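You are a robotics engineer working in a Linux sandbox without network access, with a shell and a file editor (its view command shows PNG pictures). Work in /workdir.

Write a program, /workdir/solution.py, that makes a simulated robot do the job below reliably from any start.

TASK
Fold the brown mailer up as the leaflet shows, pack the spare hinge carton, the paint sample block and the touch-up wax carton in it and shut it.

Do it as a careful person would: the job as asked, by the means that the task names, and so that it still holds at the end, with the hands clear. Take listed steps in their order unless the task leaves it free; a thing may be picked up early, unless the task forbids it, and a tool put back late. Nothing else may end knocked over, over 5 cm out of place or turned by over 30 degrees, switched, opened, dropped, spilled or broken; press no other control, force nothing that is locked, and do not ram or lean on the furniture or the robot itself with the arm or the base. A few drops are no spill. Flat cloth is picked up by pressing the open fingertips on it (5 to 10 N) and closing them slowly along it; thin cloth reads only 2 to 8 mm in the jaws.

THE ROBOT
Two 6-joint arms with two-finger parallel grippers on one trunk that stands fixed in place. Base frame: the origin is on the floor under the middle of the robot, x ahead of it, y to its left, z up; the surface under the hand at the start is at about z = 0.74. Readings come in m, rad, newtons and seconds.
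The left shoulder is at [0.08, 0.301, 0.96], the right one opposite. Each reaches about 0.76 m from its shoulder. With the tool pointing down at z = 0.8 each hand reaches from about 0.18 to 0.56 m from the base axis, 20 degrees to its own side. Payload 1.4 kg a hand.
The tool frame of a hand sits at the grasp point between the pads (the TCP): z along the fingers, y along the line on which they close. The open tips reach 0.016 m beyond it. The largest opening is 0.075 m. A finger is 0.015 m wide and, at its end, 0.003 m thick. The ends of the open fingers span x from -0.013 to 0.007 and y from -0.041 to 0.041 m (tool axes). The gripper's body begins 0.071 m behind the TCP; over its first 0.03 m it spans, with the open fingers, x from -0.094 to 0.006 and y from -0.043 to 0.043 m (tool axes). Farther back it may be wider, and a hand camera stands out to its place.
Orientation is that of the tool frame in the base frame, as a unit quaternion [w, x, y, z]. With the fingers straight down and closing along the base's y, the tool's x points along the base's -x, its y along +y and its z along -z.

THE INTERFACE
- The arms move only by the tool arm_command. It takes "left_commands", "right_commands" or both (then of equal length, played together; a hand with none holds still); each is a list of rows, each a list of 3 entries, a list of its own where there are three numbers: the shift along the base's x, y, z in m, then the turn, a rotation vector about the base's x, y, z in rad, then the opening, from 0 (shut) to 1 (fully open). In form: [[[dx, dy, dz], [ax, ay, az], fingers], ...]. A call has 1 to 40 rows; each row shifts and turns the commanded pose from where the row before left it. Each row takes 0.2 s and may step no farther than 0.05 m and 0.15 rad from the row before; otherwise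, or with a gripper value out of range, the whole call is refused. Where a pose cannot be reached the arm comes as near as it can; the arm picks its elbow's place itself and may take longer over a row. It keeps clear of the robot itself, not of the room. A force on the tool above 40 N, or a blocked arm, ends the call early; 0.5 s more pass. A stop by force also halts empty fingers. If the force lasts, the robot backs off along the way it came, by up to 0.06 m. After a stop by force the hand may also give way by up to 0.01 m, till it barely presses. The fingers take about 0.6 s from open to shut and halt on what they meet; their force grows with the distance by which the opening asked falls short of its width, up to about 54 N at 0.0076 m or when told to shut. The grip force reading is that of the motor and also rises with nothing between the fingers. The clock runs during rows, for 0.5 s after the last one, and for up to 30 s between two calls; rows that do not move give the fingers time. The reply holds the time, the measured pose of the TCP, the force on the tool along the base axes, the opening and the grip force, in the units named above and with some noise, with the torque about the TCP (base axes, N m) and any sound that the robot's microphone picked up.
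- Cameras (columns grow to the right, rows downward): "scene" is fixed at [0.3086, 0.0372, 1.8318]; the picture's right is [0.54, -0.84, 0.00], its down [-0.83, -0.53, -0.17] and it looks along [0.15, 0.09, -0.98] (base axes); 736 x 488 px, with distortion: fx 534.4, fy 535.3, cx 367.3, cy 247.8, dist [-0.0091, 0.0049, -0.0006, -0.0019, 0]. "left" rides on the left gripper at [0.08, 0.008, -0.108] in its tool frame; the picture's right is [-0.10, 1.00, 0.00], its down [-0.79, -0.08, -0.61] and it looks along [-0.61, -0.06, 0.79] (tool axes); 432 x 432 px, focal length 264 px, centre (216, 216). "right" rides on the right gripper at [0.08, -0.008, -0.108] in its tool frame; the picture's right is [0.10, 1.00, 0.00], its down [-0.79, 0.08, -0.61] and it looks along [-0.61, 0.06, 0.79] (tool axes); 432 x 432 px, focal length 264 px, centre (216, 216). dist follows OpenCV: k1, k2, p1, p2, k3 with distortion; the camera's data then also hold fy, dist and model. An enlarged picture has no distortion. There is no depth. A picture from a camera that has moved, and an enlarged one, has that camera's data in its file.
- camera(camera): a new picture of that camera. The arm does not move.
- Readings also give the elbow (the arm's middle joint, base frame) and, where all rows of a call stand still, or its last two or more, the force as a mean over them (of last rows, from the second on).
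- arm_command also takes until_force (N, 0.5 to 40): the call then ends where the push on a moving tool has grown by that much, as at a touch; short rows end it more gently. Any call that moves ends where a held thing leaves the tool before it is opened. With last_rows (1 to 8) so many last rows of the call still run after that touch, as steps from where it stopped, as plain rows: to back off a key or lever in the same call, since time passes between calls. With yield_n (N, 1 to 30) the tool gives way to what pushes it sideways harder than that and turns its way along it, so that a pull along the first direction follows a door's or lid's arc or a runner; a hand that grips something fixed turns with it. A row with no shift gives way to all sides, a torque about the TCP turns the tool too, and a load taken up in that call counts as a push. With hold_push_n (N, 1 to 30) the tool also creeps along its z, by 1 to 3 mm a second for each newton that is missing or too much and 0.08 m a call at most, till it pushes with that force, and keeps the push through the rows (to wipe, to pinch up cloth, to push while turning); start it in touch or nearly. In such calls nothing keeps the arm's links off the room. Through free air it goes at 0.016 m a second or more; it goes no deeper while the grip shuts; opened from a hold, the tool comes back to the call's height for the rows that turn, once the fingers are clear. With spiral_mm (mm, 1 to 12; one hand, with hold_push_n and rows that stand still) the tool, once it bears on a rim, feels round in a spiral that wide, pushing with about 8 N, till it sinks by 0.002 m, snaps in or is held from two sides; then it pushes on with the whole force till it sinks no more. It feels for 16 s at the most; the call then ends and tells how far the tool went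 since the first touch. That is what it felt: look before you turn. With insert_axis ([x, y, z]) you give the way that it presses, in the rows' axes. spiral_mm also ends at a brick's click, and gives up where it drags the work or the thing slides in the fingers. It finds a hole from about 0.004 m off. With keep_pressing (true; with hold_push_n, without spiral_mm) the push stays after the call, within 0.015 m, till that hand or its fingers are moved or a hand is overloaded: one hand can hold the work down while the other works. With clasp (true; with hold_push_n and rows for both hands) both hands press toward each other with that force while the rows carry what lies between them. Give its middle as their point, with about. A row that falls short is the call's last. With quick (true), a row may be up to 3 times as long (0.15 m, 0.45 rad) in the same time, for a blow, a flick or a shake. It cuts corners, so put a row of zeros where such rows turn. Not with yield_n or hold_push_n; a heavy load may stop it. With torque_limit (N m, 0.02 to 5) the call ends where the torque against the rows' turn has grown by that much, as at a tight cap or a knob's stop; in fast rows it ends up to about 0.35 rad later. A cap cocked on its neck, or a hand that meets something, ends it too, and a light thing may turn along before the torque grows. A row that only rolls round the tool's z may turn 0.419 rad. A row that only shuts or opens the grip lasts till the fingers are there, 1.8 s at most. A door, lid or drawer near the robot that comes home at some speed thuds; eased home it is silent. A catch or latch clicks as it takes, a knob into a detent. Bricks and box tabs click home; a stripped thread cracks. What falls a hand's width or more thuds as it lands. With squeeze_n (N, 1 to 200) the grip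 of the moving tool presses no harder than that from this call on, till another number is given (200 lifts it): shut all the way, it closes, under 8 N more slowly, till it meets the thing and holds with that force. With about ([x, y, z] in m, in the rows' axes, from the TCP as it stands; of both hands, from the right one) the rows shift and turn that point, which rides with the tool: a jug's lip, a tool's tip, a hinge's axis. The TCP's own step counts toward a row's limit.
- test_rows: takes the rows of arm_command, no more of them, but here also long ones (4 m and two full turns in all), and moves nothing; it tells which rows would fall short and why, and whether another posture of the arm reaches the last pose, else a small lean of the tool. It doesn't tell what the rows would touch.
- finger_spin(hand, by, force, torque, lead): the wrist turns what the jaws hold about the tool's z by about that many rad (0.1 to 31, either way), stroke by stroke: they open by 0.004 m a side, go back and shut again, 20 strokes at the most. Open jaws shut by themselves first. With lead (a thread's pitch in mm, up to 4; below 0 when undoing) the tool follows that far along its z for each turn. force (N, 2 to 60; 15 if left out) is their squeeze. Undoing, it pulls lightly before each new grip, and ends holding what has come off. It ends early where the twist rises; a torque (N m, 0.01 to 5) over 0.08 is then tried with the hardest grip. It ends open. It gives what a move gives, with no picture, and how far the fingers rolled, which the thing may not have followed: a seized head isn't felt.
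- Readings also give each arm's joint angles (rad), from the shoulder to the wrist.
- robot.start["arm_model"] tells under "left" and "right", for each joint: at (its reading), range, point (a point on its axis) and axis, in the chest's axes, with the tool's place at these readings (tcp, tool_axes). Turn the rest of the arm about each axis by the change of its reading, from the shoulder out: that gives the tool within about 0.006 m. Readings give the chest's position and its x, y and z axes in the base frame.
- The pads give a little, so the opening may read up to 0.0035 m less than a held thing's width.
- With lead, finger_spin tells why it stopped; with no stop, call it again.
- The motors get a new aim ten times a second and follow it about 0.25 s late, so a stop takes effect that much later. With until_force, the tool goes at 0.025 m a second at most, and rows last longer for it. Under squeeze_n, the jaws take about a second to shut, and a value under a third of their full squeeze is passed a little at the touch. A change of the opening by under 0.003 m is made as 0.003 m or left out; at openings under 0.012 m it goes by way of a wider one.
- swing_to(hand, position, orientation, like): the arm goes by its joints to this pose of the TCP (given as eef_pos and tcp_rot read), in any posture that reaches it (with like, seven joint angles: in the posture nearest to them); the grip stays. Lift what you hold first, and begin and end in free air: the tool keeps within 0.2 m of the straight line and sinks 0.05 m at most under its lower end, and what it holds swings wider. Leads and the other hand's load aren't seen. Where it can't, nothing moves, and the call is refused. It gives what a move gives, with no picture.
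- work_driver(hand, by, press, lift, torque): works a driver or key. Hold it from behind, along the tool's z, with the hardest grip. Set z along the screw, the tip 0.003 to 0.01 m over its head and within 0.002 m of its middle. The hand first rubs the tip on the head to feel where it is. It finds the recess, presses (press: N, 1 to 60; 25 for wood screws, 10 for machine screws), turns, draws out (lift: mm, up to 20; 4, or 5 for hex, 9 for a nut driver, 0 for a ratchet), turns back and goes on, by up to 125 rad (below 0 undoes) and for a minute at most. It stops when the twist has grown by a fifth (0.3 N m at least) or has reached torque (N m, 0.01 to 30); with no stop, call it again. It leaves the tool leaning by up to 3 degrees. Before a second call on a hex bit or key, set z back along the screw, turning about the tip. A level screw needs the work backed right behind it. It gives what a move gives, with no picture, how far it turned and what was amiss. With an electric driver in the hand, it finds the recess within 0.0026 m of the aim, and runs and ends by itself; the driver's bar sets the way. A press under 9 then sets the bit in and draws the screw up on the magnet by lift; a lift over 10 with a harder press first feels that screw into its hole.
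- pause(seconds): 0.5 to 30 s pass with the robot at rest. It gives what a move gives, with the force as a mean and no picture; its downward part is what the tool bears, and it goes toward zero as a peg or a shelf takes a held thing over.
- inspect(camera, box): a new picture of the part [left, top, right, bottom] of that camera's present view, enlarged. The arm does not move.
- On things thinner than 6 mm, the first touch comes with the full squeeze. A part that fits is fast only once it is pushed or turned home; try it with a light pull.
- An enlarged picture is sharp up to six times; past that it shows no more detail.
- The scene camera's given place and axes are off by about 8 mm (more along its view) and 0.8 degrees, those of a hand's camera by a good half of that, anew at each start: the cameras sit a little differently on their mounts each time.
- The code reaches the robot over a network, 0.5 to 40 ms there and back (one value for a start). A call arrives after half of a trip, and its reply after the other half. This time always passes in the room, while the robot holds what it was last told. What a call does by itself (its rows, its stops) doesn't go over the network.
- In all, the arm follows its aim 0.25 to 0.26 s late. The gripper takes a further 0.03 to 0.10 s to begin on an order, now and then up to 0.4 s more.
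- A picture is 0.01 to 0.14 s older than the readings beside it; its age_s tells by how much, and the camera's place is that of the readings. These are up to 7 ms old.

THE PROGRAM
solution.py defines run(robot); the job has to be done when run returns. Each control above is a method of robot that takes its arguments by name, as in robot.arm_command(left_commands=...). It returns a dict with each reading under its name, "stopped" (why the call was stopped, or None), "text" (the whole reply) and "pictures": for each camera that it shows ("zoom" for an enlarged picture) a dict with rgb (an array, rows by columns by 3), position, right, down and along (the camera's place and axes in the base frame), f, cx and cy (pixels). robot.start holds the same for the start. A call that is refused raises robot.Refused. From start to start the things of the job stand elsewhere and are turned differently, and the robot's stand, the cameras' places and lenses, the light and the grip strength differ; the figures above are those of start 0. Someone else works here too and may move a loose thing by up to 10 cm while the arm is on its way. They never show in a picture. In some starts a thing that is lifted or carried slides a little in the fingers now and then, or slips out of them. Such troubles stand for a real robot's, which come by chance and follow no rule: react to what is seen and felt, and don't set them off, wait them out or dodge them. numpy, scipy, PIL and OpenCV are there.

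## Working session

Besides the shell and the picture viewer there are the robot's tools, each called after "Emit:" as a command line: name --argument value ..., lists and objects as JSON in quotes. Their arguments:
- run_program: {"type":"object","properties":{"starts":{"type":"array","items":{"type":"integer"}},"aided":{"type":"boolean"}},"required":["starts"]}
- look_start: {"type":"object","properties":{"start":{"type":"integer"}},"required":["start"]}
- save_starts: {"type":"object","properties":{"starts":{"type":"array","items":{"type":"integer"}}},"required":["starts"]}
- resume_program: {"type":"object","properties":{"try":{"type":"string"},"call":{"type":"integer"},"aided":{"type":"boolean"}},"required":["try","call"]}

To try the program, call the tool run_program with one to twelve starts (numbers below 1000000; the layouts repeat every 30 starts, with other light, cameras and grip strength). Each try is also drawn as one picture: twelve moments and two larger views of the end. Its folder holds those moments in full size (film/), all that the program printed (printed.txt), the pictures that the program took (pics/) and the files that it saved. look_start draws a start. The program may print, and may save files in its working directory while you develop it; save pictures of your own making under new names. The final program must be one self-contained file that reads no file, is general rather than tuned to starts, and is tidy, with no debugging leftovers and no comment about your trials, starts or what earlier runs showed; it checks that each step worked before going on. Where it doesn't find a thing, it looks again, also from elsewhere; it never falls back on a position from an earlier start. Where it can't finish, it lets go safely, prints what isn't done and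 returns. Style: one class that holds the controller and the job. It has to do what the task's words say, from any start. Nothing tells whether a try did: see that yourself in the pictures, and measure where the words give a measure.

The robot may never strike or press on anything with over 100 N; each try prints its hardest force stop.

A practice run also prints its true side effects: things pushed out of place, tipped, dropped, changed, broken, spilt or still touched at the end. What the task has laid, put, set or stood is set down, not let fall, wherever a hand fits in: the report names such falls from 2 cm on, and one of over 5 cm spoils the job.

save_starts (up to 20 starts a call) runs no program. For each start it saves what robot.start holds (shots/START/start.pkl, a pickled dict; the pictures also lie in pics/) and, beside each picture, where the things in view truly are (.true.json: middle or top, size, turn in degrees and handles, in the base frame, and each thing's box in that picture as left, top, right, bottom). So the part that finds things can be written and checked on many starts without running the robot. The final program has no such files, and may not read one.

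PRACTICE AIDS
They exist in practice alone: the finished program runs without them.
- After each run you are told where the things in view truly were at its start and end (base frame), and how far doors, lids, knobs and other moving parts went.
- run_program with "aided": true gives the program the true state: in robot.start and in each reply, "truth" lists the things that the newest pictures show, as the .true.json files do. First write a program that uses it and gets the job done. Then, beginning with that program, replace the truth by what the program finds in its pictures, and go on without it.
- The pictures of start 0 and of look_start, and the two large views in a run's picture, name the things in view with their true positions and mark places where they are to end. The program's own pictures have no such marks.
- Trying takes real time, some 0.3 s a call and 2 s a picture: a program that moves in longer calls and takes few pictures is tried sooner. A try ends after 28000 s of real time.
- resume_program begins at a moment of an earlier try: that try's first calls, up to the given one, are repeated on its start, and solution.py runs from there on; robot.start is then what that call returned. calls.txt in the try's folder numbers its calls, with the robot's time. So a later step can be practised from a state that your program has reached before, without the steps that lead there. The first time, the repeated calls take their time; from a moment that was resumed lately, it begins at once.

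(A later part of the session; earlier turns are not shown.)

View /tmp/a.png

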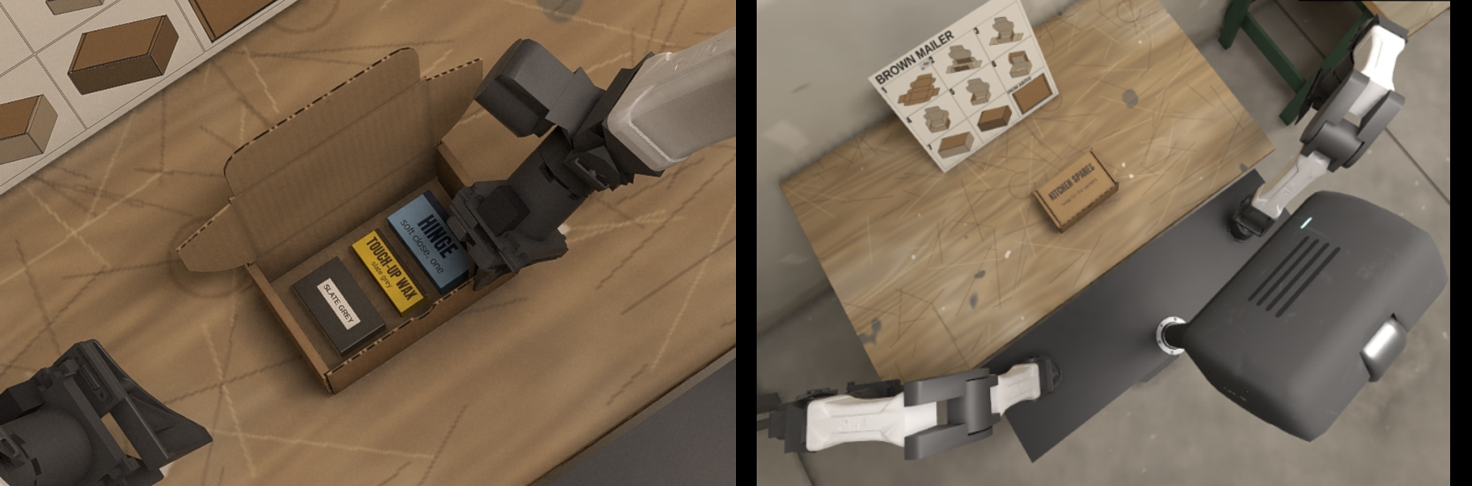

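Emit:
run_program --starts '[120,121,125,127,128,130,131,132,133,135,137,138]'

```text
start 120: the program ran to its end; ended at 946 s after 478 calls; force stops 0; side effects: none; picture: runs/130_start120/film.png
truly, at the start (base frame, m): brown mailer middle [0.43, 0.126, 0.741], turned -92.0 degrees; spare hinge carton middle [0.588, 0.294, 0.75], turned 22.0 degrees; brown mailer inside top [0.434, 0.126, 0.743], turned -92.0 degrees; paint sample block middle [0.302, 0.42, 0.748], turned -84.0 degrees; touch-up wax carton middle [0.298, -0.154, 0.749], turned -122.0 degrees; brown mailer right front ear middle [0.332, 0.002, 0.741], turned to -0.0 degrees (shut 90.0, open 0.0); brown mailer front wall middle [0.336, 0.13, 0.741], turned to 0.0 degrees (shut 90.0, open 0.0); brown mailer right outer wall middle [0.424, -0.01, 0.741], turned to 0.0 degrees (shut 90.0, open 0.0); brown mailer right wall top middle [0.423, -0.045, 0.741], turned to 0.0 degrees (shut 90.0, open 0.0); brown mailer left front ear middle [0.342, 0.257, 0.741], turned to -0.0 degrees (shut 90.0, open 0.0); brown mailer right inner wall middle [0.422, -0.081, 0.741], turned to 0.0 degrees (shut 90.0, open 0.0); brown mailer left outer wall middle [0.435, 0.262, 0.741], turned to 0.0 degrees (shut 90.0, open 0.0); brown mailer left wall top middle [0.436, 0.298, 0.741], turned to 0.0 degrees (shut 90.0, open 0.0); brown mailer left inner wall middle [0.438, 0.333, 0.741], turned to 0.0 degrees (shut 90.0, open 0.0); brown mailer right back ear middle [0.517, -0.005, 0.741], turned to 0.0 degrees (shut 90.0, open 0.0); brown mailer back wall middle [0.524, 0.123, 0.741], turned to -0.0 degrees (shut 90.0, open 0.0)
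truly, at the end (base frame, m): brown mailer middle [0.315, 0.217, 0.743], turned -105.0 degrees; spare hinge carton middle [0.549, 0.436, 0.75], turned 15.0 degrees; brown mailer inside top [0.319, 0.216, 0.744], turned -105.0 degrees; paint sample block middle [0.305, 0.431, 0.748], turned -79.0 degrees; touch-up wax carton middle [0.377, -0.458, 0.749], turned 152.0 degrees; brown mailer lid middle [0.405, 0.194, 0.864], turned to -0.1 degrees (shut 90.0, open 0.0); brown mailer tuck flap middle [0.427, 0.189, 0.95], turned to -0.8 degrees (shut 90.0, open 0.0); brown mailer left lid wing middle [0.435, 0.306, 0.863], turned to -0.0 degrees (shut 90.0, open 0.0); brown mailer left inner wall middle [0.347, 0.334, 0.818], turned to 65.6 degrees (shut 90.0, open 0.0); brown mailer back wall middle [0.382, 0.199, 0.775], turned to 75.7 degrees (shut 90.0, open 0.0); brown mailer left back ear middle [0.383, 0.304, 0.779], turned to 86.5 degrees (shut 90.0, open 0.0); brown mailer right wall top middle [0.289, 0.121, 0.809], turned to 93.1 degrees (shut 90.0, open 0.0); brown mailer right lid wing middle [0.378, 0.081, 0.865], turned to -9.4 degrees (shut 90.0, open 0.0); brown mailer front wall middle [0.255, 0.233, 0.775], turned to 88.9 degrees (shut 90.0, open 0.0); brown mailer left front ear middle [0.308, 0.323, 0.773], turned to 89.8 degrees (shut 90.0, open 0.0); brown mailer left wall top middle [0.353, 0.357, 0.795], turned to 25.6 degrees (shut 90.0, open 0.0)
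truly, parts that move: brown mailer right front ear turns from 90 (shut) to 0 (open) degrees: -0 at the start, -48.9 to 172 on the way, 89.5 at the end; brown mailer front wall turns from 90 (shut) to 0 (open) degrees: 0 at the start, 0 to 153.8 on the way, 88.9 at the end; brown mailer right outer wall turns from 90 (shut) to 0 (open) degrees: 0 at the start, 0 to 90.4 on the way, 89.6 at the end; brown mailer right wall top turns from 90 (shut) to 0 (open) degrees: 0 at the start, 0 to 94.2 on the way, 93.1 at the end; brown mailer left front ear turns from 90 (shut) to 0 (open) degrees: -0 at the start, -48.9 to 172 on the way, 89.8 at the end; brown mailer right inner wall turns from 90 (shut) to 0 (open) degrees: 0 at the start, 0 to 108.2 on the way, 86.3 at the end; brown mailer left outer wall turns from 90 (shut) to 0 (open) degrees: 0 at the start, 0 to 90.8 on the way, 50.8 at the end; brown mailer left wall top turns from 90 (shut) to 0 (open) degrees: 0 at the start, 0 to 53.3 on the way, 25.6 at the end
Trying to roll the left side in: the mailer is not seen
Setback at the side walls: the mailer is not seen
Setback at the side walls: the mailer is not seen
Setback at the side walls: the mailer is not seen
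Not done: the side walls, packing, the wings and the flap, shutting the lid

start 121: the program ran to its end; ended at 1161 s after 623 calls; force stops 0; side effects: none; picture: runs/130_start121/film.png
truly, at the start (base frame, m): brown mailer middle [0.417, 0.004, 0.741], turned -174.0 degrees; spare hinge carton middle [0.493, 0.23, 0.75], turned 79.0 degrees; brown mailer inside top [0.418, 0.0, 0.743], turned -174.0 degrees; paint sample block middle [0.459, 0.442, 0.748], turned -178.0 degrees; touch-up wax carton middle [0.458, -0.389, 0.749], turned -147.0 degrees; brown mailer right back ear middle [0.3, -0.101, 0.741], turned to 0.0 degrees (shut 90.0, open 0.0); brown mailer right lid wing middle [0.322, -0.194, 0.741], turned to 0.0 degrees (shut 90.0, open 0.0); brown mailer front wall middle [0.407, 0.098, 0.741], turned to 0.0 degrees (shut 90.0, open 0.0); brown mailer right outer wall middle [0.282, -0.01, 0.741], turned to -0.0 degrees (shut 90.0, open 0.0); brown mailer back wall middle [0.427, -0.089, 0.741], turned to -0.0 degrees (shut 90.0, open 0.0); brown mailer right wall top middle [0.246, -0.014, 0.741], turned to -0.0 degrees (shut 90.0, open 0.0); brown mailer right front ear middle [0.281, 0.083, 0.741], turned to -0.0 degrees (shut 90.0, open 0.0); brown mailer right inner wall middle [0.211, -0.018, 0.741], turned to -0.0 degrees (shut 90.0, open 0.0); brown mailer lid middle [0.437, -0.181, 0.741], turned to -0.0 degrees (shut 90.0, open 0.0); brown mailer left front ear middle [0.534, 0.11, 0.741], turned to -0.0 degrees (shut 90.0, open 0.0); brown mailer tuck flap middle [0.446, -0.269, 0.741], turned to -0.0 degrees (shut 90.0, open 0.0)
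truly, at the end (base frame, m): brown mailer middle [0.414, 0.0, 0.741], turned -89.0 degrees
truly, parts that move: brown mailer right back ear turns from 90 (shut) to 0 (open) degrees: 0 at the start, -52.9 to 156.5 on the way, 89.6 at the end; brown mailer right lid wing turns from 90 (shut) to 0 (open) degrees: 0 at the start, -0.9 to 172 on the way, 90.1 at the end; brown mailer front wall turns from 90 (shut) to 0 (open) degrees: 0 at the start, 0 to 152.2 on the way, 89.2 at the end; brown mailer right outer wall turns from 90 (shut) to 0 (open) degrees: -0 at the start, -0 to 90.4 on the way, 89.6 at the end; brown mailer back wall turns from 90 (shut) to 0 (open) degrees: -0 at the start, -0 to 154.7 on the way, 91.2 at the end; brown mailer right wall top turns from 90 (shut) to 0 (open) degrees: -0 at the start, -0.2 to 99.3 on the way, 93.2 at the end; brown mailer right front ear turns from 90 (shut) to 0 (open) degrees: -0 at the start, -26 to 172 on the way, 89.5 at the end; brown mailer right inner wall turns from 90 (shut) to 0 (open) degrees: -0 at the start, -0 to 112.1 on the way, 86.2 at the end
The mailer is folded, packed and shut.

start 125: the program ran to its end; ended at 1157 s after 605 calls; force stops 0; side effects: none; picture: runs/130_start125/film.png
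truly, at the start (base frame, m): brown mailer middle [0.478, 0.059, 0.741], turned -143.0 degrees; spare hinge carton middle [0.595, 0.427, 0.75], turned -115.0 degrees; brown mailer inside top [0.48, 0.055, 0.743], turned -143.0 degrees; paint sample block middle [0.421, 0.439, 0.748], turned -76.0 degrees; touch-up wax carton middle [0.393, -0.182, 0.749], turned -56.0 degrees; brown mailer right inner wall middle [0.313, -0.067, 0.741], turned to 0.0 degrees (shut 90.0, open 0.0); brown mailer right wall top middle [0.341, -0.045, 0.741], turned to 0.0 degrees (shut 90.0, open 0.0); brown mailer right outer wall middle [0.369, -0.024, 0.741], turned to 0.0 degrees (shut 90.0, open 0.0); brown mailer right front ear middle [0.32, 0.055, 0.741], turned to -0.0 degrees (shut 90.0, open 0.0); brown mailer right back ear middle [0.432, -0.092, 0.741], turned to 0.0 degrees (shut 90.0, open 0.0); brown mailer front wall middle [0.421, 0.133, 0.741], turned to 0.0 degrees (shut 90.0, open 0.0); brown mailer right lid wing middle [0.498, -0.161, 0.741], turned to 0.0 degrees (shut 90.0, open 0.0); brown mailer back wall middle [0.535, -0.016, 0.741], turned to -0.0 degrees (shut 90.0, open 0.0); brown mailer lid middle [0.59, -0.09, 0.741], turned to -0.0 degrees (shut 90.0, open 0.0); brown mailer left front ear middle [0.523, 0.209, 0.741], turned to -0.0 degrees (shut 90.0, open 0.0); brown mailer left outer wall middle [0.586, 0.141, 0.741], turned to 0.0 degrees (shut 90.0, open 0.0)
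truly, at the end (base frame, m): 
truly, parts that move: brown mailer right inner wall turns from 90 (shut) to 0 (open) degrees: 0 at the start, 0 to 104.2 on the way, 86.4 at the end; brown mailer right wall top turns from 90 (shut) to 0 (open) degrees: 0 at the start, -0.2 to 99.3 on the way, 93 at the end; brown mailer right outer wall turns from 90 (shut) to 0 (open) degrees: 0 at the start, 0 to 90.4 on the way, 89.6 at the end; brown mailer right front ear turns from 90 (shut) to 0 (open) degrees: -0 at the start, -56.7 to 172 on the way, 89.5 at the end; brown mailer right back ear turns from 90 (shut) to 0 (open) degrees: 0 at the start, -50.5 to 157.3 on the way, 89.6 at the end; brown mailer front wall turns from 90 (shut) to 0 (open) degrees: 0 at the start, 0 to 156.4 on the way, 89.2 at the end; brown mailer right lid wing turns from 90 (shut) to 0 (open) degrees: 0 at the start, -1.4 to 172 on the way, 89.1 at the end; brown mailer back wall turns from 90 (shut) to 0 (open) degrees: -0 at the start, -0 to 153.9 on the way, 91.2 at the end
The mailer is folded, packed and shut.

start 127: the program ran to its end; ended at 1368 s after 682 calls; force stops 0; side effects: none; picture: runs/130_start127/film.png
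truly, at the start (base frame, m): brown mailer middle [0.407, -0.081, 0.741], turned 144.0 degrees; spare hinge carton middle [0.469, 0.294, 0.75], turned 81.0 degrees; brown mailer inside top [0.405, -0.084, 0.743], turned 144.0 degrees; paint sample block middle [0.297, 0.293, 0.748], turned 91.0 degrees; touch-up wax carton middle [0.405, -0.455, 0.749], turned -51.0 degrees; brown mailer back wall middle [0.351, -0.156, 0.741], turned to -0.0 degrees (shut 90.0, open 0.0); brown mailer right front ear middle [0.36, 0.07, 0.741], turned to -0.0 degrees (shut 90.0, open 0.0); brown mailer lid middle [0.296, -0.231, 0.741], turned to -0.0 degrees (shut 90.0, open 0.0); brown mailer right inner wall middle [0.24, 0.042, 0.741], turned to 0.0 degrees (shut 90.0, open 0.0); brown mailer right wall top middle [0.269, 0.021, 0.741], turned to 0.0 degrees (shut 90.0, open 0.0); brown mailer left back ear middle [0.455, -0.231, 0.741], turned to 0.0 degrees (shut 90.0, open 0.0); brown mailer right outer wall middle [0.298, 0.0, 0.741], turned to 0.0 degrees (shut 90.0, open 0.0); brown mailer left lid wing middle [0.389, -0.3, 0.741], turned to 0.0 degrees (shut 90.0, open 0.0); brown mailer right back ear middle [0.25, -0.08, 0.741], turned to 0.0 degrees (shut 90.0, open 0.0); brown mailer right lid wing middle [0.202, -0.162, 0.741], turned to 0.0 degrees (shut 90.0, open 0.0); brown mailer left outer wall middle [0.517, -0.161, 0.741], turned to 0.0 degrees (shut 90.0, open 0.0)
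truly, at the end (base frame, m): brown mailer middle [0.411, -0.005, 0.741], turned -90.0 degrees
truly, parts that move: brown mailer back wall turns from 90 (shut) to 0 (open) degrees: -0 at the start, -0 to 153.1 on the way, 91.2 at the end; brown mailer right front ear turns from 90 (shut) to 0 (open) degrees: -0 at the start, -57.8 to 172 on the way, 89.5 at the end; brown mailer lid turns from 90 (shut) to 0 (open) degrees: -0 at the start, -50.3 to 91.1 on the way, 91 at the end; brown mailer right inner wall turns from 90 (shut) to 0 (open) degrees: 0 at the start, 0 to 99 on the way, 86 at the end; brown mailer right wall top turns from 90 (shut) to 0 (open) degrees: 0 at the start, -0.1 to 99.6 on the way, 93.4 at the end; brown mailer left back ear turns from 90 (shut) to 0 (open) degrees: 0 at the start, -47.8 to 158.3 on the way, 89.5 at the end; brown mailer right outer wall turns from 90 (shut) to 0 (open) degrees: 0 at the start, 0 to 90.4 on the way, 89.6 at the end; brown mailer left lid wing turns from 90 (shut) to 0 (open) degrees: 0 at the start, -2 to 172 on the way, 89.1 at the end
The mailer is folded, packed and shut.

start 128: the program ran to its end; ended at 1101 s after 613 calls; force stops 0; side effects: none; picture: runs/130_start128/film.png
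truly, at the start (base frame, m): brown mailer middle [0.385, 0.059, 0.741], turned -68.0 degrees; spare hinge carton middle [0.565, 0.406, 0.75], turned -94.0 degrees; brown mailer inside top [0.389, 0.061, 0.743], turned -68.0 degrees; paint sample block middle [0.316, 0.417, 0.748], turned -14.0 degrees; touch-up wax carton middle [0.31, -0.405, 0.749], turned 121.0 degrees; brown mailer right front ear middle [0.347, -0.094, 0.741], turned to -0.0 degrees (shut 90.0, open 0.0); brown mailer front wall middle [0.298, 0.024, 0.741], turned to 0.0 degrees (shut 90.0, open 0.0); brown mailer left inner wall middle [0.307, 0.251, 0.741], turned to 0.0 degrees (shut 90.0, open 0.0); brown mailer left wall top middle [0.32, 0.219, 0.741], turned to 0.0 degrees (shut 90.0, open 0.0); brown mailer left outer wall middle [0.334, 0.185, 0.741], turned to 0.0 degrees (shut 90.0, open 0.0); brown mailer right outer wall middle [0.436, -0.066, 0.741], turned to 0.0 degrees (shut 90.0, open 0.0); brown mailer left front ear middle [0.251, 0.143, 0.741], turned to -0.0 degrees (shut 90.0, open 0.0); brown mailer left back ear middle [0.423, 0.212, 0.741], turned to 0.0 degrees (shut 90.0, open 0.0); brown mailer right wall top middle [0.45, -0.1, 0.741], turned to 0.0 degrees (shut 90.0, open 0.0); brown mailer right inner wall middle [0.463, -0.132, 0.741], turned to 0.0 degrees (shut 90.0, open 0.0); brown mailer left lid wing middle [0.515, 0.238, 0.741], turned to 0.0 degrees (shut 90.0, open 0.0)
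truly, at the end (base frame, m): 
truly, parts that move: brown mailer right front ear turns from 90 (shut) to 0 (open) degrees: -0 at the start, -22.6 to 172 on the way, 89.5 at the end; brown mailer front wall turns from 90 (shut) to 0 (open) degrees: 0 at the start, 0 to 150.6 on the way, 89.2 at the end; brown mailer left inner wall turns from 90 (shut) to 0 (open) degrees: 0 at the start, 0 to 101.7 on the way, 86.4 at the end; brown mailer left wall top turns from 90 (shut) to 0 (open) degrees: 0 at the start, 0 to 99.7 on the way, 93 at the end; brown mailer left outer wall turns from 90 (shut) to 0 (open) degrees: 0 at the start, 0 to 90.4 on the way, 89.6 at the end; brown mailer right outer wall turns from 90 (shut) to 0 (open) degrees: 0 at the start, 0 to 90.4 on the way, 89.6 at the end; brown mailer left front ear turns from 90 (shut) to 0 (open) degrees: -0 at the start, -36.8 to 172 on the way, 89.5 at the end; brown mailer left back ear turns from 90 (shut) to 0 (open) degrees: 0 at the start, -52.3 to 153.5 on the way, 89.6 at the end
The mailer is folded, packed and shut.

start 130: the program ran to its end; ended at 1074 s after 601 calls; force stops 0; side effects: none; picture: runs/130_start130/film.png
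truly, at the start (base frame, m): brown mailer middle [0.474, -0.067, 0.741], turned 48.0 degrees; spare hinge carton middle [0.442, 0.368, 0.75], turned 16.0 degrees; brown mailer inside top [0.471, -0.065, 0.743], turned 48.0 degrees; paint sample block middle [0.332, 0.293, 0.748], turned -112.0 degrees; touch-up wax carton middle [0.333, -0.43, 0.749], turned 69.0 degrees; brown mailer left back ear middle [0.32, -0.101, 0.741], turned to 0.0 degrees (shut 90.0, open 0.0); brown mailer left outer wall middle [0.384, -0.169, 0.741], turned to 0.0 degrees (shut 90.0, open 0.0); brown mailer left wall top middle [0.36, -0.196, 0.741], turned to 0.0 degrees (shut 90.0, open 0.0); brown mailer left lid wing middle [0.257, -0.029, 0.741], turned to 0.0 degrees (shut 90.0, open 0.0); brown mailer left inner wall middle [0.336, -0.222, 0.741], turned to 0.0 degrees (shut 90.0, open 0.0); brown mailer tuck flap middle [0.269, 0.116, 0.741], turned to -0.0 degrees (shut 90.0, open 0.0); brown mailer back wall middle [0.404, -0.005, 0.741], turned to -0.0 degrees (shut 90.0, open 0.0); brown mailer lid middle [0.335, 0.057, 0.741], turned to -0.0 degrees (shut 90.0, open 0.0); brown mailer right lid wing middle [0.412, 0.144, 0.741], turned to 0.0 degrees (shut 90.0, open 0.0); brown mailer left front ear middle [0.459, -0.224, 0.741], turned to -0.0 degrees (shut 90.0, open 0.0); brown mailer front wall middle [0.544, -0.13, 0.741], turned to 0.0 degrees (shut 90.0, open 0.0)
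truly, at the end (base frame, m): brown mailer middle [0.414, 0.009, 0.741], turned -90.0 degrees
truly, parts that move: brown mailer left back ear turns from 90 (shut) to 0 (open) degrees: 0 at the start, -58.1 to 159.3 on the way, 89.6 at the end; brown mailer left outer wall turns from 90 (shut) to 0 (open) degrees: 0 at the start, 0 to 90.4 on the way, 89.6 at the end; brown mailer left wall top turns from 90 (shut) to 0 (open) degrees: 0 at the start, 0 to 99.4 on the way, 93 at the end; brown mailer left lid wing turns from 90 (shut) to 0 (open) degrees: 0 at the start, -1.4 to 172 on the way, 89.1 at the end; brown mailer left inner wall turns from 90 (shut) to 0 (open) degrees: 0 at the start, 0 to 102.6 on the way, 86.4 at the end; brown mailer tuck flap turns from 90 (shut) to 0 (open) degrees: -0 at the start, -1 to 141.3 on the way, 88.6 at the end; brown mailer back wall turns from 90 (shut) to 0 (open) degrees: -0 at the start, -0 to 156.2 on the way, 91.2 at the end; brown mailer lid turns from 90 (shut) to 0 (open) degrees: -0 at the start, -49.8 to 91.1 on the way, 91 at the end
The mailer is folded, packed and shut.

start 131: the program ran to its end; ended at 1407 s after 827 calls; force stops 3, the hardest at 40 N; side effects: none; picture: runs/130_start131/film.png
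truly, at the start (base frame, m): brown mailer middle [0.336, -0.181, 0.741], turned -28.0 degrees; spare hinge carton middle [0.509, 0.265, 0.75], turned -149.0 degrees; brown mailer inside top [0.337, -0.178, 0.743], turned -28.0 degrees; paint sample block middle [0.324, 0.186, 0.748], turned -30.0 degrees; touch-up wax carton middle [0.433, -0.402, 0.749], turned -137.0 degrees; brown mailer left lid wing middle [0.32, 0.039, 0.741], turned to 0.0 degrees (shut 90.0, open 0.0); brown mailer front wall middle [0.292, -0.264, 0.741], turned to 0.0 degrees (shut 90.0, open 0.0); brown mailer right outer wall middle [0.456, -0.244, 0.741], turned to 0.0 degrees (shut 90.0, open 0.0); brown mailer right front ear middle [0.405, -0.322, 0.741], turned to -0.0 degrees (shut 90.0, open 0.0); brown mailer right wall top middle [0.488, -0.261, 0.741], turned to 0.0 degrees (shut 90.0, open 0.0); brown mailer back wall middle [0.379, -0.098, 0.741], turned to -0.0 degrees (shut 90.0, open 0.0); brown mailer tuck flap middle [0.464, 0.063, 0.741], turned to -0.0 degrees (shut 90.0, open 0.0); brown mailer left back ear middle [0.266, -0.04, 0.741], turned to 0.0 degrees (shut 90.0, open 0.0); brown mailer lid middle [0.422, -0.016, 0.741], turned to -0.0 degrees (shut 90.0, open 0.0); brown mailer right back ear middle [0.492, -0.158, 0.741], turned to 0.0 degrees (shut 90.0, open 0.0); brown mailer right inner wall middle [0.519, -0.277, 0.741], turned to 0.0 degrees (shut 90.0, open 0.0)
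truly, at the end (base frame, m): brown mailer middle [0.407, -0.016, 0.742], turned -93.0 degrees; spare hinge carton middle [0.407, -0.069, 0.753], turned 175.0 degrees; brown mailer inside top [0.411, -0.016, 0.743], turned -93.0 degrees; paint sample block middle [0.413, 0.045, 0.751], turned -4.0 degrees; touch-up wax carton middle [0.413, -0.012, 0.752], turned 177.0 degrees; brown mailer left wall top middle [0.413, 0.084, 0.806], turned to 93.9 degrees (shut 90.0, open 0.0); brown mailer right wall top middle [0.402, -0.116, 0.806], turned to 95.0 degrees (shut 90.0, open 0.0); brown mailer left outer wall middle [0.413, 0.088, 0.774], turned to 89.6 degrees (shut 90.0, open 0.0); brown mailer right outer wall middle [0.402, -0.119, 0.774], turned to 89.6 degrees (shut 90.0, open 0.0); brown mailer left inner wall middle [0.412, 0.08, 0.774], turned to 85.4 degrees (shut 90.0, open 0.0); brown mailer right inner wall middle [0.402, -0.113, 0.774], turned to 85.2 degrees (shut 90.0, open 0.0); brown mailer left lid wing middle [0.537, 0.093, 0.824], turned to -9.7 degrees (shut 90.0, open 0.0); brown mailer left back ear middle [0.505, 0.107, 0.752], turned to -0.8 degrees (shut 90.0, open 0.0); brown mailer right lid wing middle [0.524, -0.138, 0.824], turned to -7.8 degrees (shut 90.0, open 0.0); brown mailer right back ear middle [0.491, -0.148, 0.752], turned to 0.0 degrees (shut 90.0, open 0.0); brown mailer front wall middle [0.346, -0.013, 0.774], turned to 90.7 degrees (shut 90.0, open 0.0)
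truly, parts that move: brown mailer left lid wing turns from 90 (shut) to 0 (open) degrees: 0 at the start, -22.7 to 0 on the way, -9.7 at the end; brown mailer front wall turns from 90 (shut) to 0 (open) degrees: 0 at the start, 0 to 161.3 on the way, 90.7 at the end; brown mailer right outer wall turns from 90 (shut) to 0 (open) degrees: 0 at the start, 0 to 90.4 on the way, 89.6 at the end; brown mailer right front ear turns from 90 (shut) to 0 (open) degrees: -0 at the start, -73.5 to 172 on the way, 89.6 at the end; brown mailer right wall top turns from 90 (shut) to 0 (open) degrees: 0 at the start, 0 to 100.4 on the way, 95 at the end; brown mailer back wall turns from 90 (shut) to 0 (open) degrees: -0 at the start, -0 to 49 on the way, 19.5 at the end; brown mailer tuck flap turns from 90 (shut) to 0 (open) degrees: -0 at the start, -63 to 7.7 on the way, -34.4 at the end; brown mailer left back ear turns from 90 (shut) to 0 (open) degrees: 0 at the start, -1.6 to 0.3 on the way, -0.8 at the end
Trying to fold the left wing: the left hand is blocked
Trying to fold the left wing: the left hand is blocked
Trying to fold the flap: the right hand cannot reach [ 0.29 -0.04  0.82]
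Trying to fold the flap: the right hand cannot reach [ 0.29 -0.03  0.82]
Setback at the wings and the flap: could not fold the flap
Trying to fold the left wing: stopped in row 3 (left hand): the force on the tool passed its limit at 40 N (the readings are from after the stop); the commanded pose is now the measured one
Trying to fold the left wing: stopped in row 3 (left hand): the force on the tool passed its limit at 40 N (the readings are from after the stop); the commanded pose is now the measured one
Trying to fold the left wing: the left hand is blocked
Setback at the wings and the flap: could not fold the left wing
Trying to fold the left wing: the left hand is blocked
Trying to fold the left wing: stopped in row 3 (left hand): the force on the tool passed its limit at 40 N (the readings are from after the stop); the commanded pose is now the measured one
Trying to fold the left wing: the left hand is blocked
Setback at the wings and the flap: could not fold the left wing
Not done: the wings and the flap, shutting the lid

start 132: the program ran to its end; ended at 1120 s after 624 calls; force stops 0; side effects: none; picture: runs/130_start132/film.png
truly, at the start (base frame, m): brown mailer middle [0.413, -0.112, 0.741], turned 86.0 degrees; spare hinge carton middle [0.498, 0.259, 0.75], turned 44.0 degrees; brown mailer inside top [0.409, -0.112, 0.743], turned 86.0 degrees; paint sample block middle [0.342, 0.338, 0.748], turned -49.0 degrees; touch-up wax carton middle [0.313, -0.421, 0.749], turned 60.0 degrees; brown mailer left outer wall middle [0.403, -0.248, 0.741], turned to 0.0 degrees (shut 90.0, open 0.0); brown mailer left back ear middle [0.311, -0.233, 0.741], turned to 0.0 degrees (shut 90.0, open 0.0); brown mailer left wall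 top middle [0.401, -0.284, 0.741], turned to 0.0 degrees (shut 90.0, open 0.0); brown mailer right back ear middle [0.329, 0.021, 0.741], turned to 0.0 degrees (shut 90.0, open 0.0); brown mailer left inner wall middle [0.398, -0.319, 0.741], turned to 0.0 degrees (shut 90.0, open 0.0); brown mailer right inner wall middle [0.427, 0.094, 0.741], turned to 0.0 degrees (shut 90.0, open 0.0); brown mailer right wall top middle [0.425, 0.059, 0.741], turned to 0.0 degrees (shut 90.0, open 0.0); brown mailer right lid wing middle [0.234, 0.017, 0.741], turned to 0.0 degrees (shut 90.0, open 0.0); brown mailer left front ear middle [0.496, -0.246, 0.741], turned to -0.0 degrees (shut 90.0, open 0.0); brown mailer back wall middle [0.319, -0.106, 0.741], turned to -0.0 degrees (shut 90.0, open 0.0); brown mailer right outer wall middle [0.422, 0.024, 0.741], turned to 0.0 degrees (shut 90.0, open 0.0)
truly, at the end (base frame, m): 
truly, parts that move: brown mailer left outer wall turns from 90 (shut) to 0 (open) degrees: 0 at the start, 0 to 90.4 on the way, 89.6 at the end; brown mailer left back ear turns from 90 (shut) to 0 (open) degrees: 0 at the start, -32 to 154.3 on the way, 89.6 at the end; brown mailer left wall top turns from 90 (shut) to 0 (open) degrees: 0 at the start, 0 to 99.6 on the way, 93 at the end; brown mailer right back ear turns from 90 (shut) to 0 (open) degrees: 0 at the start, -32 to 158.2 on the way, 89.6 at the end; brown mailer left inner wall turns from 90 (shut) to 0 (open) degrees: 0 at the start, 0 to 100.3 on the way, 86.3 at the end; brown mailer right inner wall turns from 90 (shut) to 0 (open) degrees: 0 at the start, 0 to 103.1 on the way, 86.4 at the end; brown mailer right wall top turns from 90 (shut) to 0 (open) degrees: 0 at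 the start, 0 to 99.2 on the way, 93 at the end; brown mailer right lid wing turns from 90 (shut) to 0 (open) degrees: 0 at the start, 0 to 172 on the way, 90.1 at the end
The mailer is folded, packed and shut.

start 133: the program ran to its end; ended at 1111 s after 613 calls; force stops 0; side effects: none; picture: runs/130_start133/film.png
truly, at the start (base frame, m): brown mailer middle [0.437, -0.04, 0.741], turned 119.0 degrees; spare hinge carton middle [0.34, 0.247, 0.75], turned -110.0 degrees; brown mailer inside top [0.433, -0.042, 0.743], turned 119.0 degrees; paint sample block middle [0.387, 0.448, 0.748], turned 128.0 degrees; touch-up wax carton middle [0.45, -0.312, 0.749], turned 73.0 degrees; brown mailer lid middle [0.274, -0.131, 0.741], turned to -0.0 degrees (shut 90.0, open 0.0); brown mailer back wall middle [0.355, -0.086, 0.741], turned to -0.0 degrees (shut 90.0, open 0.0); brown mailer right inner wall middle [0.336, 0.141, 0.741], turned to 0.0 degrees (shut 90.0, open 0.0); brown mailer right wall top middle [0.353, 0.11, 0.741], turned to 0.0 degrees (shut 90.0, open 0.0); brown mailer left lid wing middle [0.331, -0.233, 0.741], turned to 0.0 degrees (shut 90.0, open 0.0); brown mailer tuck flap middle [0.197, -0.175, 0.741], turned to -0.0 degrees (shut 90.0, open 0.0); brown mailer right outer wall middle [0.37, 0.079, 0.741], turned to 0.0 degrees (shut 90.0, open 0.0); brown mailer right lid wing middle [0.217, -0.03, 0.741], turned to 0.0 degrees (shut 90.0, open 0.0); brown mailer left back ear middle [0.418, -0.197, 0.741], turned to 0.0 degrees (shut 90.0, open 0.0); brown mailer right back ear middle [0.294, 0.026, 0.741], turned to 0.0 degrees (shut 90.0, open 0.0); brown mailer right front ear middle [0.455, 0.116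, 0.741], turned to -0.0 degrees (shut 90.0, open 0.0)
truly, at the end (base frame, m): brown mailer middle [0.42, -0.013, 0.741], turned -91.0 degrees
truly, parts that move: brown mailer lid turns from 90 (shut) to 0 (open) degrees: -0 at the start, -50.9 to 91.1 on the way, 91 at the end; brown mailer back wall turns from 90 (shut) to 0 (open) degrees: -0 at the start, -0 to 150.3 on the way, 91.2 at the end; brown mailer right inner wall turns from 90 (shut) to 0 (open) degrees: 0 at the start, 0 to 100.2 on the way, 86.3 at the end; brown mailer right wall top turns from 90 (shut) to 0 (open) degrees: 0 at the start, -0.1 to 99.3 on the way, 93 at the end; brown mailer left lid wing turns from 90 (shut) to 0 (open) degrees: 0 at the start, -0.5 to 172 on the way, 89.1 at the end; brown mailer tuck flap turns from 90 (shut) to 0 (open) degrees: -0 at the start, -0 to 139 on the way, 88.6 at the end; brown mailer right outer wall turns from 90 (shut) to 0 (open) degrees: 0 at the start, 0 to 90.4 on the way, 89.6 at the end; brown mailer right lid wing turns from 90 (shut) to 0 (open) degrees: 0 at the start, -1.7 to 172 on the way, 91 at the end
The mailer is folded, packed and shut.

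start 135: the program ran to its end; ended at 1239 s after 674 calls; force stops 0; side effects: none; picture: runs/130_start135/film.png
truly, at the start (base frame, m): brown mailer middle [0.461, 0.022, 0.741], turned 139.0 degrees; spare hinge carton middle [0.542, 0.225, 0.75], turned -120.0 degrees; brown mailer inside top [0.458, 0.019, 0.743], turned 139.0 degrees; paint sample block middle [0.346, 0.295, 0.748], turned 95.0 degrees; touch-up wax carton middle [0.344, -0.33, 0.749], turned -18.0 degrees; brown mailer right inner wall middle [0.305, 0.159, 0.741], turned to 0.0 degrees (shut 90.0, open 0.0); brown mailer right wall top middle [0.332, 0.136, 0.741], turned to 0.0 degrees (shut 90.0, open 0.0); brown mailer right front ear middle [0.426, 0.176, 0.741], turned to -0.0 degrees (shut 90.0, open 0.0); brown mailer right outer wall middle [0.359, 0.112, 0.741], turned to 0.0 degrees (shut 90.0, open 0.0); brown mailer right lid wing middle [0.25, -0.042, 0.741], turned to 0.0 degrees (shut 90.0, open 0.0); brown mailer lid middle [0.338, -0.118, 0.741], turned to 0.0 degrees (shut 90.0, open 0.0); brown mailer right back ear middle [0.304, 0.037, 0.741], turned to 0.0 degrees (shut 90.0, open 0.0); brown mailer tuck flap middle [0.279, -0.184, 0.741], turned to -0.0 degrees (shut 90.0, open 0.0); brown mailer back wall middle [0.399, -0.048, 0.741], turned to -0.0 degrees (shut 90.0, open 0.0); brown mailer front wall middle [0.523, 0.093, 0.741], turned to 0.0 degrees (shut 90.0, open 0.0); brown mailer left lid wing middle [0.425, -0.195, 0.741], turned to 0.0 degrees (shut 90.0, open 0.0)
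truly, at the end (base frame, m): brown mailer middle [0.403, -0.009, 0.741], turned -88.0 degrees
truly, parts that move: brown mailer right inner wall turns from 90 (shut) to 0 (open) degrees: 0 at the start, 0 to 111.9 on the way, 86.5 at the end; brown mailer right wall top turns from 90 (shut) to 0 (open) degrees: 0 at the start, 0 to 99.2 on the way, 92.8 at the end; brown mailer right front ear turns from 90 (shut) to 0 (open) degrees: -0 at the start, -67.1 to 172 on the way, 89.5 at the end; brown mailer right outer wall turns from 90 (shut) to 0 (open) degrees: 0 at the start, 0 to 90.4 on the way, 89.6 at the end; brown mailer right lid wing turns from 90 (shut) to 0 (open) degrees: 0 at the start, -1.9 to 172 on the way, 91 at the end; brown mailer lid turns from 90 (shut) to 0 (open) degrees: 0 at the start, -52.5 to 91.1 on the way, 91 at the end; brown mailer right back ear turns from 90 (shut) to 0 (open) degrees: 0 at the start, -44 to 160 on the way, 89.5 at the end; brown mailer tuck flap turns from 90 (shut) to 0 (open) degrees: -0 at the start, -0 to 139.7 on the way, 88.6 at the end
Trying to pack the paint sample block: stopped in row 11 (left hand): the held thing left the tool; the commanded pose is now the measured one
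The mailer is folded, packed and shut.

start 137: the program ran to its end; ended at 1130 s after 621 calls; force stops 0; side effects: none; picture: runs/130_start137/film.png
truly, at the start (base frame, m): brown mailer middle [0.549, -0.004, 0.741], turned 72.0 degrees; spare hinge carton middle [0.451, 0.402, 0.75], turned -102.0 degrees; brown mailer inside top [0.545, -0.003, 0.743], turned 72.0 degrees; paint sample block middle [0.58, 0.297, 0.748], turned -12.0 degrees; touch-up wax carton middle [0.481, -0.341, 0.749], turned 101.0 degrees; brown mailer left lid wing middle [0.335, -0.057, 0.741], turned to 0.0 degrees (shut 90.0, open 0.0); brown mailer right lid wing middle [0.407, 0.164, 0.741], turned to 0.0 degrees (shut 90.0, open 0.0); brown mailer left back ear middle [0.422, -0.097, 0.741], turned to 0.0 degrees (shut 90.0, open 0.0); brown mailer tuck flap middle [0.287, 0.08, 0.741], turned to -0.0 degrees (shut 90.0, open 0.0); brown mailer lid middle [0.372, 0.053, 0.741], turned to -0.0 degrees (shut 90.0, open 0.0); brown mailer right back ear middle [0.5, 0.145, 0.741], turned to 0.0 degrees (shut 90.0, open 0.0); brown mailer back wall middle [0.46, 0.025, 0.741], turned to -0.0 degrees (shut 90.0, open 0.0); brown mailer left outer wall middle [0.508, -0.134, 0.741], turned to 0.0 degrees (shut 90.0, open 0.0); brown mailer left wall top middle [0.496, -0.168, 0.741], turned to 0.0 degrees (shut 90.0, open 0.0); brown mailer left inner wall middle [0.486, -0.202, 0.741], turned to 0.0 degrees (shut 90.0, open 0.0); brown mailer right outer wall middle [0.591, 0.125, 0.741], turned to 0.0 degrees (shut 90.0, open 0.0)
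truly, at the end (base frame, m): 
truly, parts that move: brown mailer left lid wing turns from 90 (shut) to 0 (open) degrees: 0 at the start, -7.6 to 172 on the way, 89.1 at the end; brown mailer right lid wing turns from 90 (shut) to 0 (open) degrees: 0 at the start, -2.3 to 172 on the way, 89.7 at the end; brown mailer left back ear turns from 90 (shut) to 0 (open) degrees: 0 at the start, -61.9 to 161.9 on the way, 89.6 at the end; brown mailer tuck flap turns from 90 (shut) to 0 (open) degrees: -0 at the start, -1 to 144.2 on the way, 88.6 at the end; brown mailer lid turns from 90 (shut) to 0 (open) degrees: -0 at the start, -48.2 to 91.1 on the way, 91 at the end; brown mailer right back ear turns from 90 (shut) to 0 (open) degrees: 0 at the start, -61.9 to 163.8 on the way, 89.6 at the end; brown mailer back wall turns from 90 (shut) to 0 (open) degrees: -0 at the start, -0 to 157.2 on the way, 91.2 at the end; brown mailer left outer wall turns from 90 (shut) to 0 (open) degrees: 0 at the start, -0.1 to 90.4 on the way, 89.6 at the end
The mailer is folded, packed and shut.

start 138: the program ran to its end; ended at 1138 s after 629 calls; force stops 0; side effects: none; picture: runs/130_start138/film.png
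truly, at the start (base frame, m): brown mailer middle [0.344, 0.107, 0.741], turned -106.0 degrees; spare hinge carton middle [0.386, 0.389, 0.75], turned 146.0 degrees; brown mailer inside top [0.348, 0.106, 0.743], turned -106.0 degrees; paint sample block middle [0.28, 0.402, 0.748], turned 106.0 degrees; touch-up wax carton middle [0.294, -0.227, 0.749], turned 66.0 degrees; brown mailer right outer wall middle [0.306, -0.023, 0.741], turned to 0.0 degrees (shut 90.0, open 0.0); brown mailer right front ear middle [0.219, 0.011, 0.741], turned to -0.0 degrees (shut 90.0, open 0.0); brown mailer right wall top middle [0.296, -0.057, 0.741], turned to 0.0 degrees (shut 90.0, open 0.0); brown mailer left front ear middle [0.291, 0.256, 0.741], turned to -0.0 degrees (shut 90.0, open 0.0); brown mailer left inner wall middle [0.403, 0.306, 0.741], turned to 0.0 degrees (shut 90.0, open 0.0); brown mailer right inner wall middle [0.286, -0.091, 0.741], turned to 0.0 degrees (shut 90.0, open 0.0); brown mailer left wall top middle [0.393, 0.272, 0.741], turned to 0.0 degrees (shut 90.0, open 0.0); brown mailer left outer wall middle [0.383, 0.238, 0.741], turned to 0.0 degrees (shut 90.0, open 0.0); brown mailer right back ear middle [0.397, -0.041, 0.741], turned to 0.0 degrees (shut 90.0, open 0.0); brown mailer front wall middle [0.254, 0.134, 0.741], turned to 0.0 degrees (shut 90.0, open 0.0); brown mailer back wall middle [0.435, 0.081, 0.741], turned to -0.0 degrees (shut 90.0, open 0.0)
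truly, at the end (base frame, m): brown mailer middle [0.423, 0.0, 0.741], turned -90.0 degrees
truly, parts that move: brown mailer right outer wall turns from 90 (shut) to 0 (open) degrees: 0 at the start, 0 to 90.4 on the way, 89.6 at the end; brown mailer right front ear turns from 90 (shut) to 0 (open) degrees: -0 at the start, -26.9 to 172 on the way, 89.5 at the end; brown mailer right wall top turns from 90 (shut) to 0 (open) degrees: 0 at the start, -0.4 to 99.1 on the way, 93.3 at the end; brown mailer left front ear turns from 90 (shut) to 0 (open) degrees: -0 at the start, -36.9 to 172 on the way, 89.5 at the end; brown mailer left inner wall turns from 90 (shut) to 0 (open) degrees: 0 at the start, 0 to 100.7 on the way, 86.4 at the end; brown mailer right inner wall turns from 90 (shut) to 0 (open) degrees: 0 at the start, -0.2 to 102.2 on the way, 86 at the end; brown mailer left wall top turns from 90 (shut) to 0 (open) degrees: 0 at the start, 0 to 99.5 on the way, 93 at the end; brown mailer left outer wall turns from 90 (shut) to 0 (open) degrees: 0 at the start, 0 to 90.4 on the way, 89.6 at the end
The mailer is folded, packed and shut.
```

```bash
cd /workdir; ls runs/130_start131/pics | grep png | tr '\n' ' ' | cut -c1-1500; echo; ls runs/130_start120/pics | grep png | tr '\n' ' '; cat dev/m2.py
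```

```text
000_left.png 000_right.png 000_scene.png 007_scene.png 008_zoom.png 009_zoom.png 013_left.png 015_left.png 018_left.png 020_left.png 023_left.png 025_left.png 027_left.png 030_left.png 032_left.png 034_left.png 037_left.png 039_left.png 041_left.png 044_left.png 046_left.png 049_left.png 055_right.png 057_right.png 060_right.png 062_right.png 065_right.png 067_right.png 070_right.png 075_right.png 077_right.png 079_right.png 082_right.png 084_right.png 087_right.png 089_right.png 093_right.png 097_zoom.png 100_zoom.png 104_scene.png 105_zoom.png 106_scene.png 107_zoom.png 108_scene.png 109_zoom.png 112_right.png 122_right.png 123_zoom.png 126_left.png 136_left.png 137_zoom.png 140_left.png 149_left.png 150_zoom.png 162_zoom.png 170_zoom.png 183_zoom.png 184_left.png 192_zoom.png 193_left.png 194_right.png 205_zoom.png 221_zoom.png 222_left.png 223_right.png 234_zoom.png 242_zoom.png 268_zoom.png 269_right.png 292_zoom.png 293_right.png 319_zoom.png 320_left.png 321_zoom.png 344_zoom.png 345_left.png 366_zoom.png 367_right.png 369_right.png 370_zoom.png 371_zoom.png 377_right.png 378_zoom.png 379_zoom.png 380_zoom.png 401_zoom.png 402_left.png 403_right.png 410_zoom.png 411_left.png 412_right.png 429_zoom.png 430_left.png 450_zoom.png 451_left.png 452_right.png 459_zoom.png 460_left.png 461_right.png 464_left.png 476_zoom.png 477_left.png 478_right.png 479_zoom.png 482_left.png 493_zoom.png 494_left.png 495_right.png 496_zoom.png 499_right.png 511_zoom.png 512_left.png 513_rig

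000_left.png 000_right.png 000_scene.png 007_scene.png 008_zoom.png 009_zoom.png 013_left.png 015_left.png 018_left.png 020_left.png 023_left.png 025_left.png 027_left.png 030_left.png 032_left.png 035_left.png 037_left.png 040_left.png 042_left.png 045_left.png 047_left.png 050_left.png 056_right.png 058_right.png 061_right.png 063_right.png 066_right.png 068_right.png 071_right.png 073_right.png 076_right.png 078_right.png 080_right.png 083_right.png 085_right.png 087_right.png 090_right.png 092_right.png 096_zoom.png 099_zoom.png 102_scene.png 103_zoom.png 104_scene.png 105_zoom.png 106_scene.png 107_zoom.png 110_left.png 119_left.png 120_zoom.png 124_right.png 133_right.png 134_zoom.png 147_zoom.png 156_zoom.png 164_zoom.png 173_zoom.png 186_zoom.png 187_left.png 195_zoom.png 196_left.png 197_right.png 207_zoom.png 223_zoom.png 224_left.png 225_right.png 236_zoom.png 244_zoom.png 270_zoom.png 271_right.png 292_zoom.png 293_right.png 322_zoom.png 323_left.png 345_zoom.png 346_left.png 366_zoom.png 367_right.png 369_right.png 370_zoom.png 371_zoom.png 378_right.png 379_zoom.png 380_zoom.png 400_zoom.png 401_left.png 402_right.png 409_zoom.png 410_left.png 411_right.png 428_zoom.png 429_left.png 447_zoom.png 448_left.png 449_right.png 450_zoom.png 451_zoom.png 452_left.png 453_right.png 454_zoom.png 455_left.png 456_right.png 464_zoom.png 465_left.png 466_zoom.png 479_zoom.png 480_left.png 481_right.png 482_zoom.png 496_zoom.png 497_left.png 498_right.png 499_zoom.png 513_zoom.png 514_left.png 515_right.png 516_zoom.png """m2.py cols width RUN_START/pic ... -> /tmp/a.png"""
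import sys,glob
from PIL import Image,ImageDraw
cols,w=int(sys.argv[1]),int(sys.argv[2]); fs=[]; run=None
for a in sys.argv[3:]:
    if '/' in a: r,a=a.split('/'); r,s=r.split('_'); run='/workdir/runs/%03d_start%s'%(int(r),s)
    fs+=sorted(glob.glob(f'{run}/film/*{a[1:]}*.png') if a[0]=='f' else glob.glob(f'{run}/pics/{a}*.png'))
ims=[Image.open(f).convert('RGB') for f in fs]
ims=[im.resize((w,w*im.height//im.width),Image.LANCZOS) for im in ims]; h=max(im.height for im in ims)
W=Image.new('RGB',(w*cols,h*((len(ims)+cols-1)//cols)))
for i,(im,f) in enumerate(zip(ims,fs)):
    im=im.point(lambda v:min(255,int(255*(v/220)**0.85)))
    ImageDraw.Draw(im).text((3,3),f.split('/')[-3]+' '+f.split('/')[-1][:-4],fill=(255,255,0)); W.paste(im,((i%cols)*w,(i//cols)*h))
W.save('/tmp/a.png'); print(len(fs),W.size)
```

View /workdir/runs/130_start131/film.png

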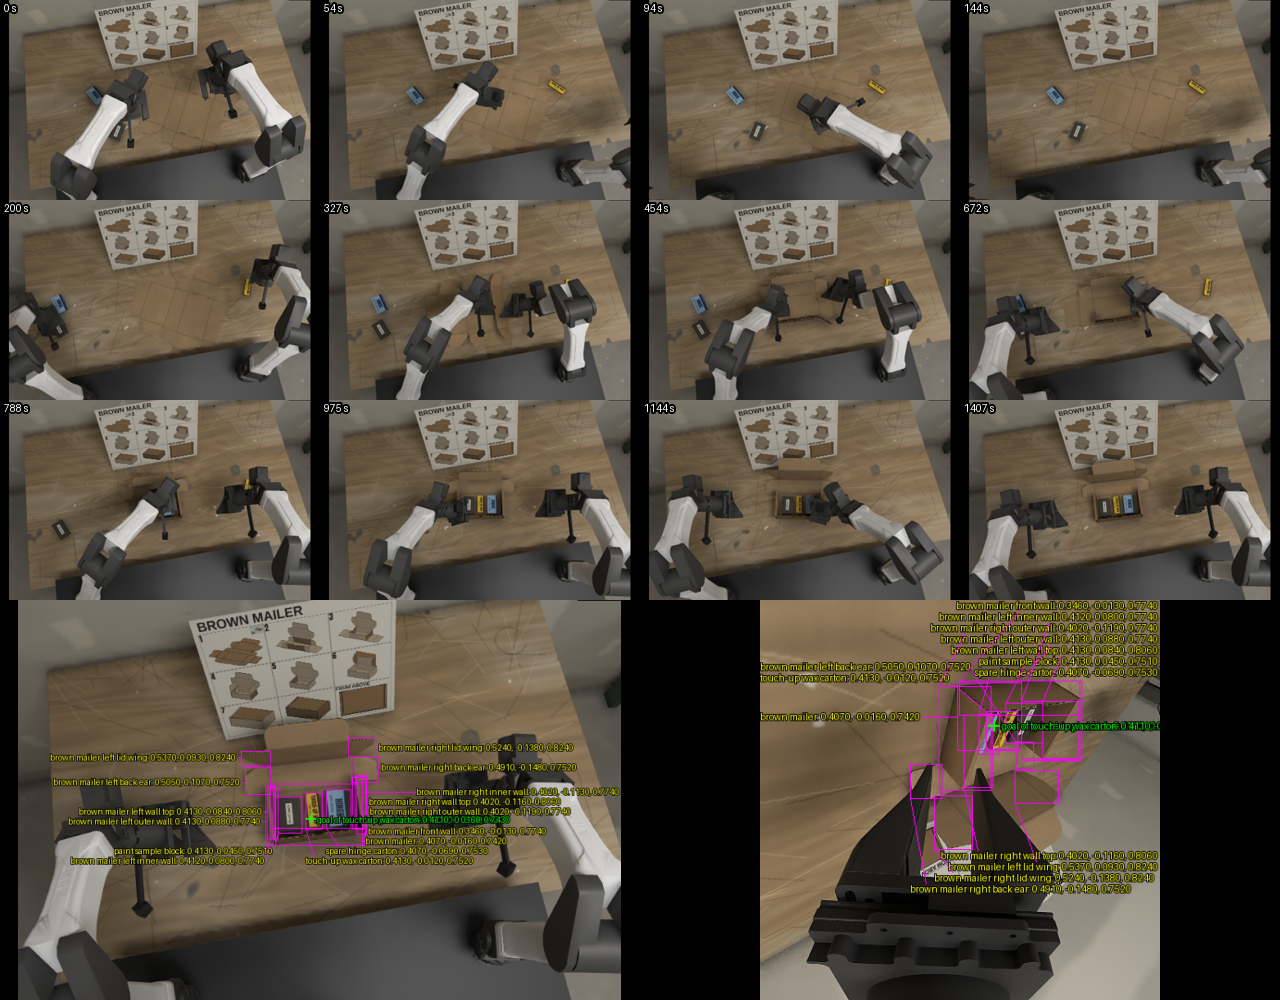

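```bash
cd /workdir; python3 dev/m2.py 4 460 130_131/170_ 183_ 192_ 193_ 205_ 221_ 222_ 223_ 234_ 242_ 268_ 269_
```

```text
12 (1840, 1380)
```

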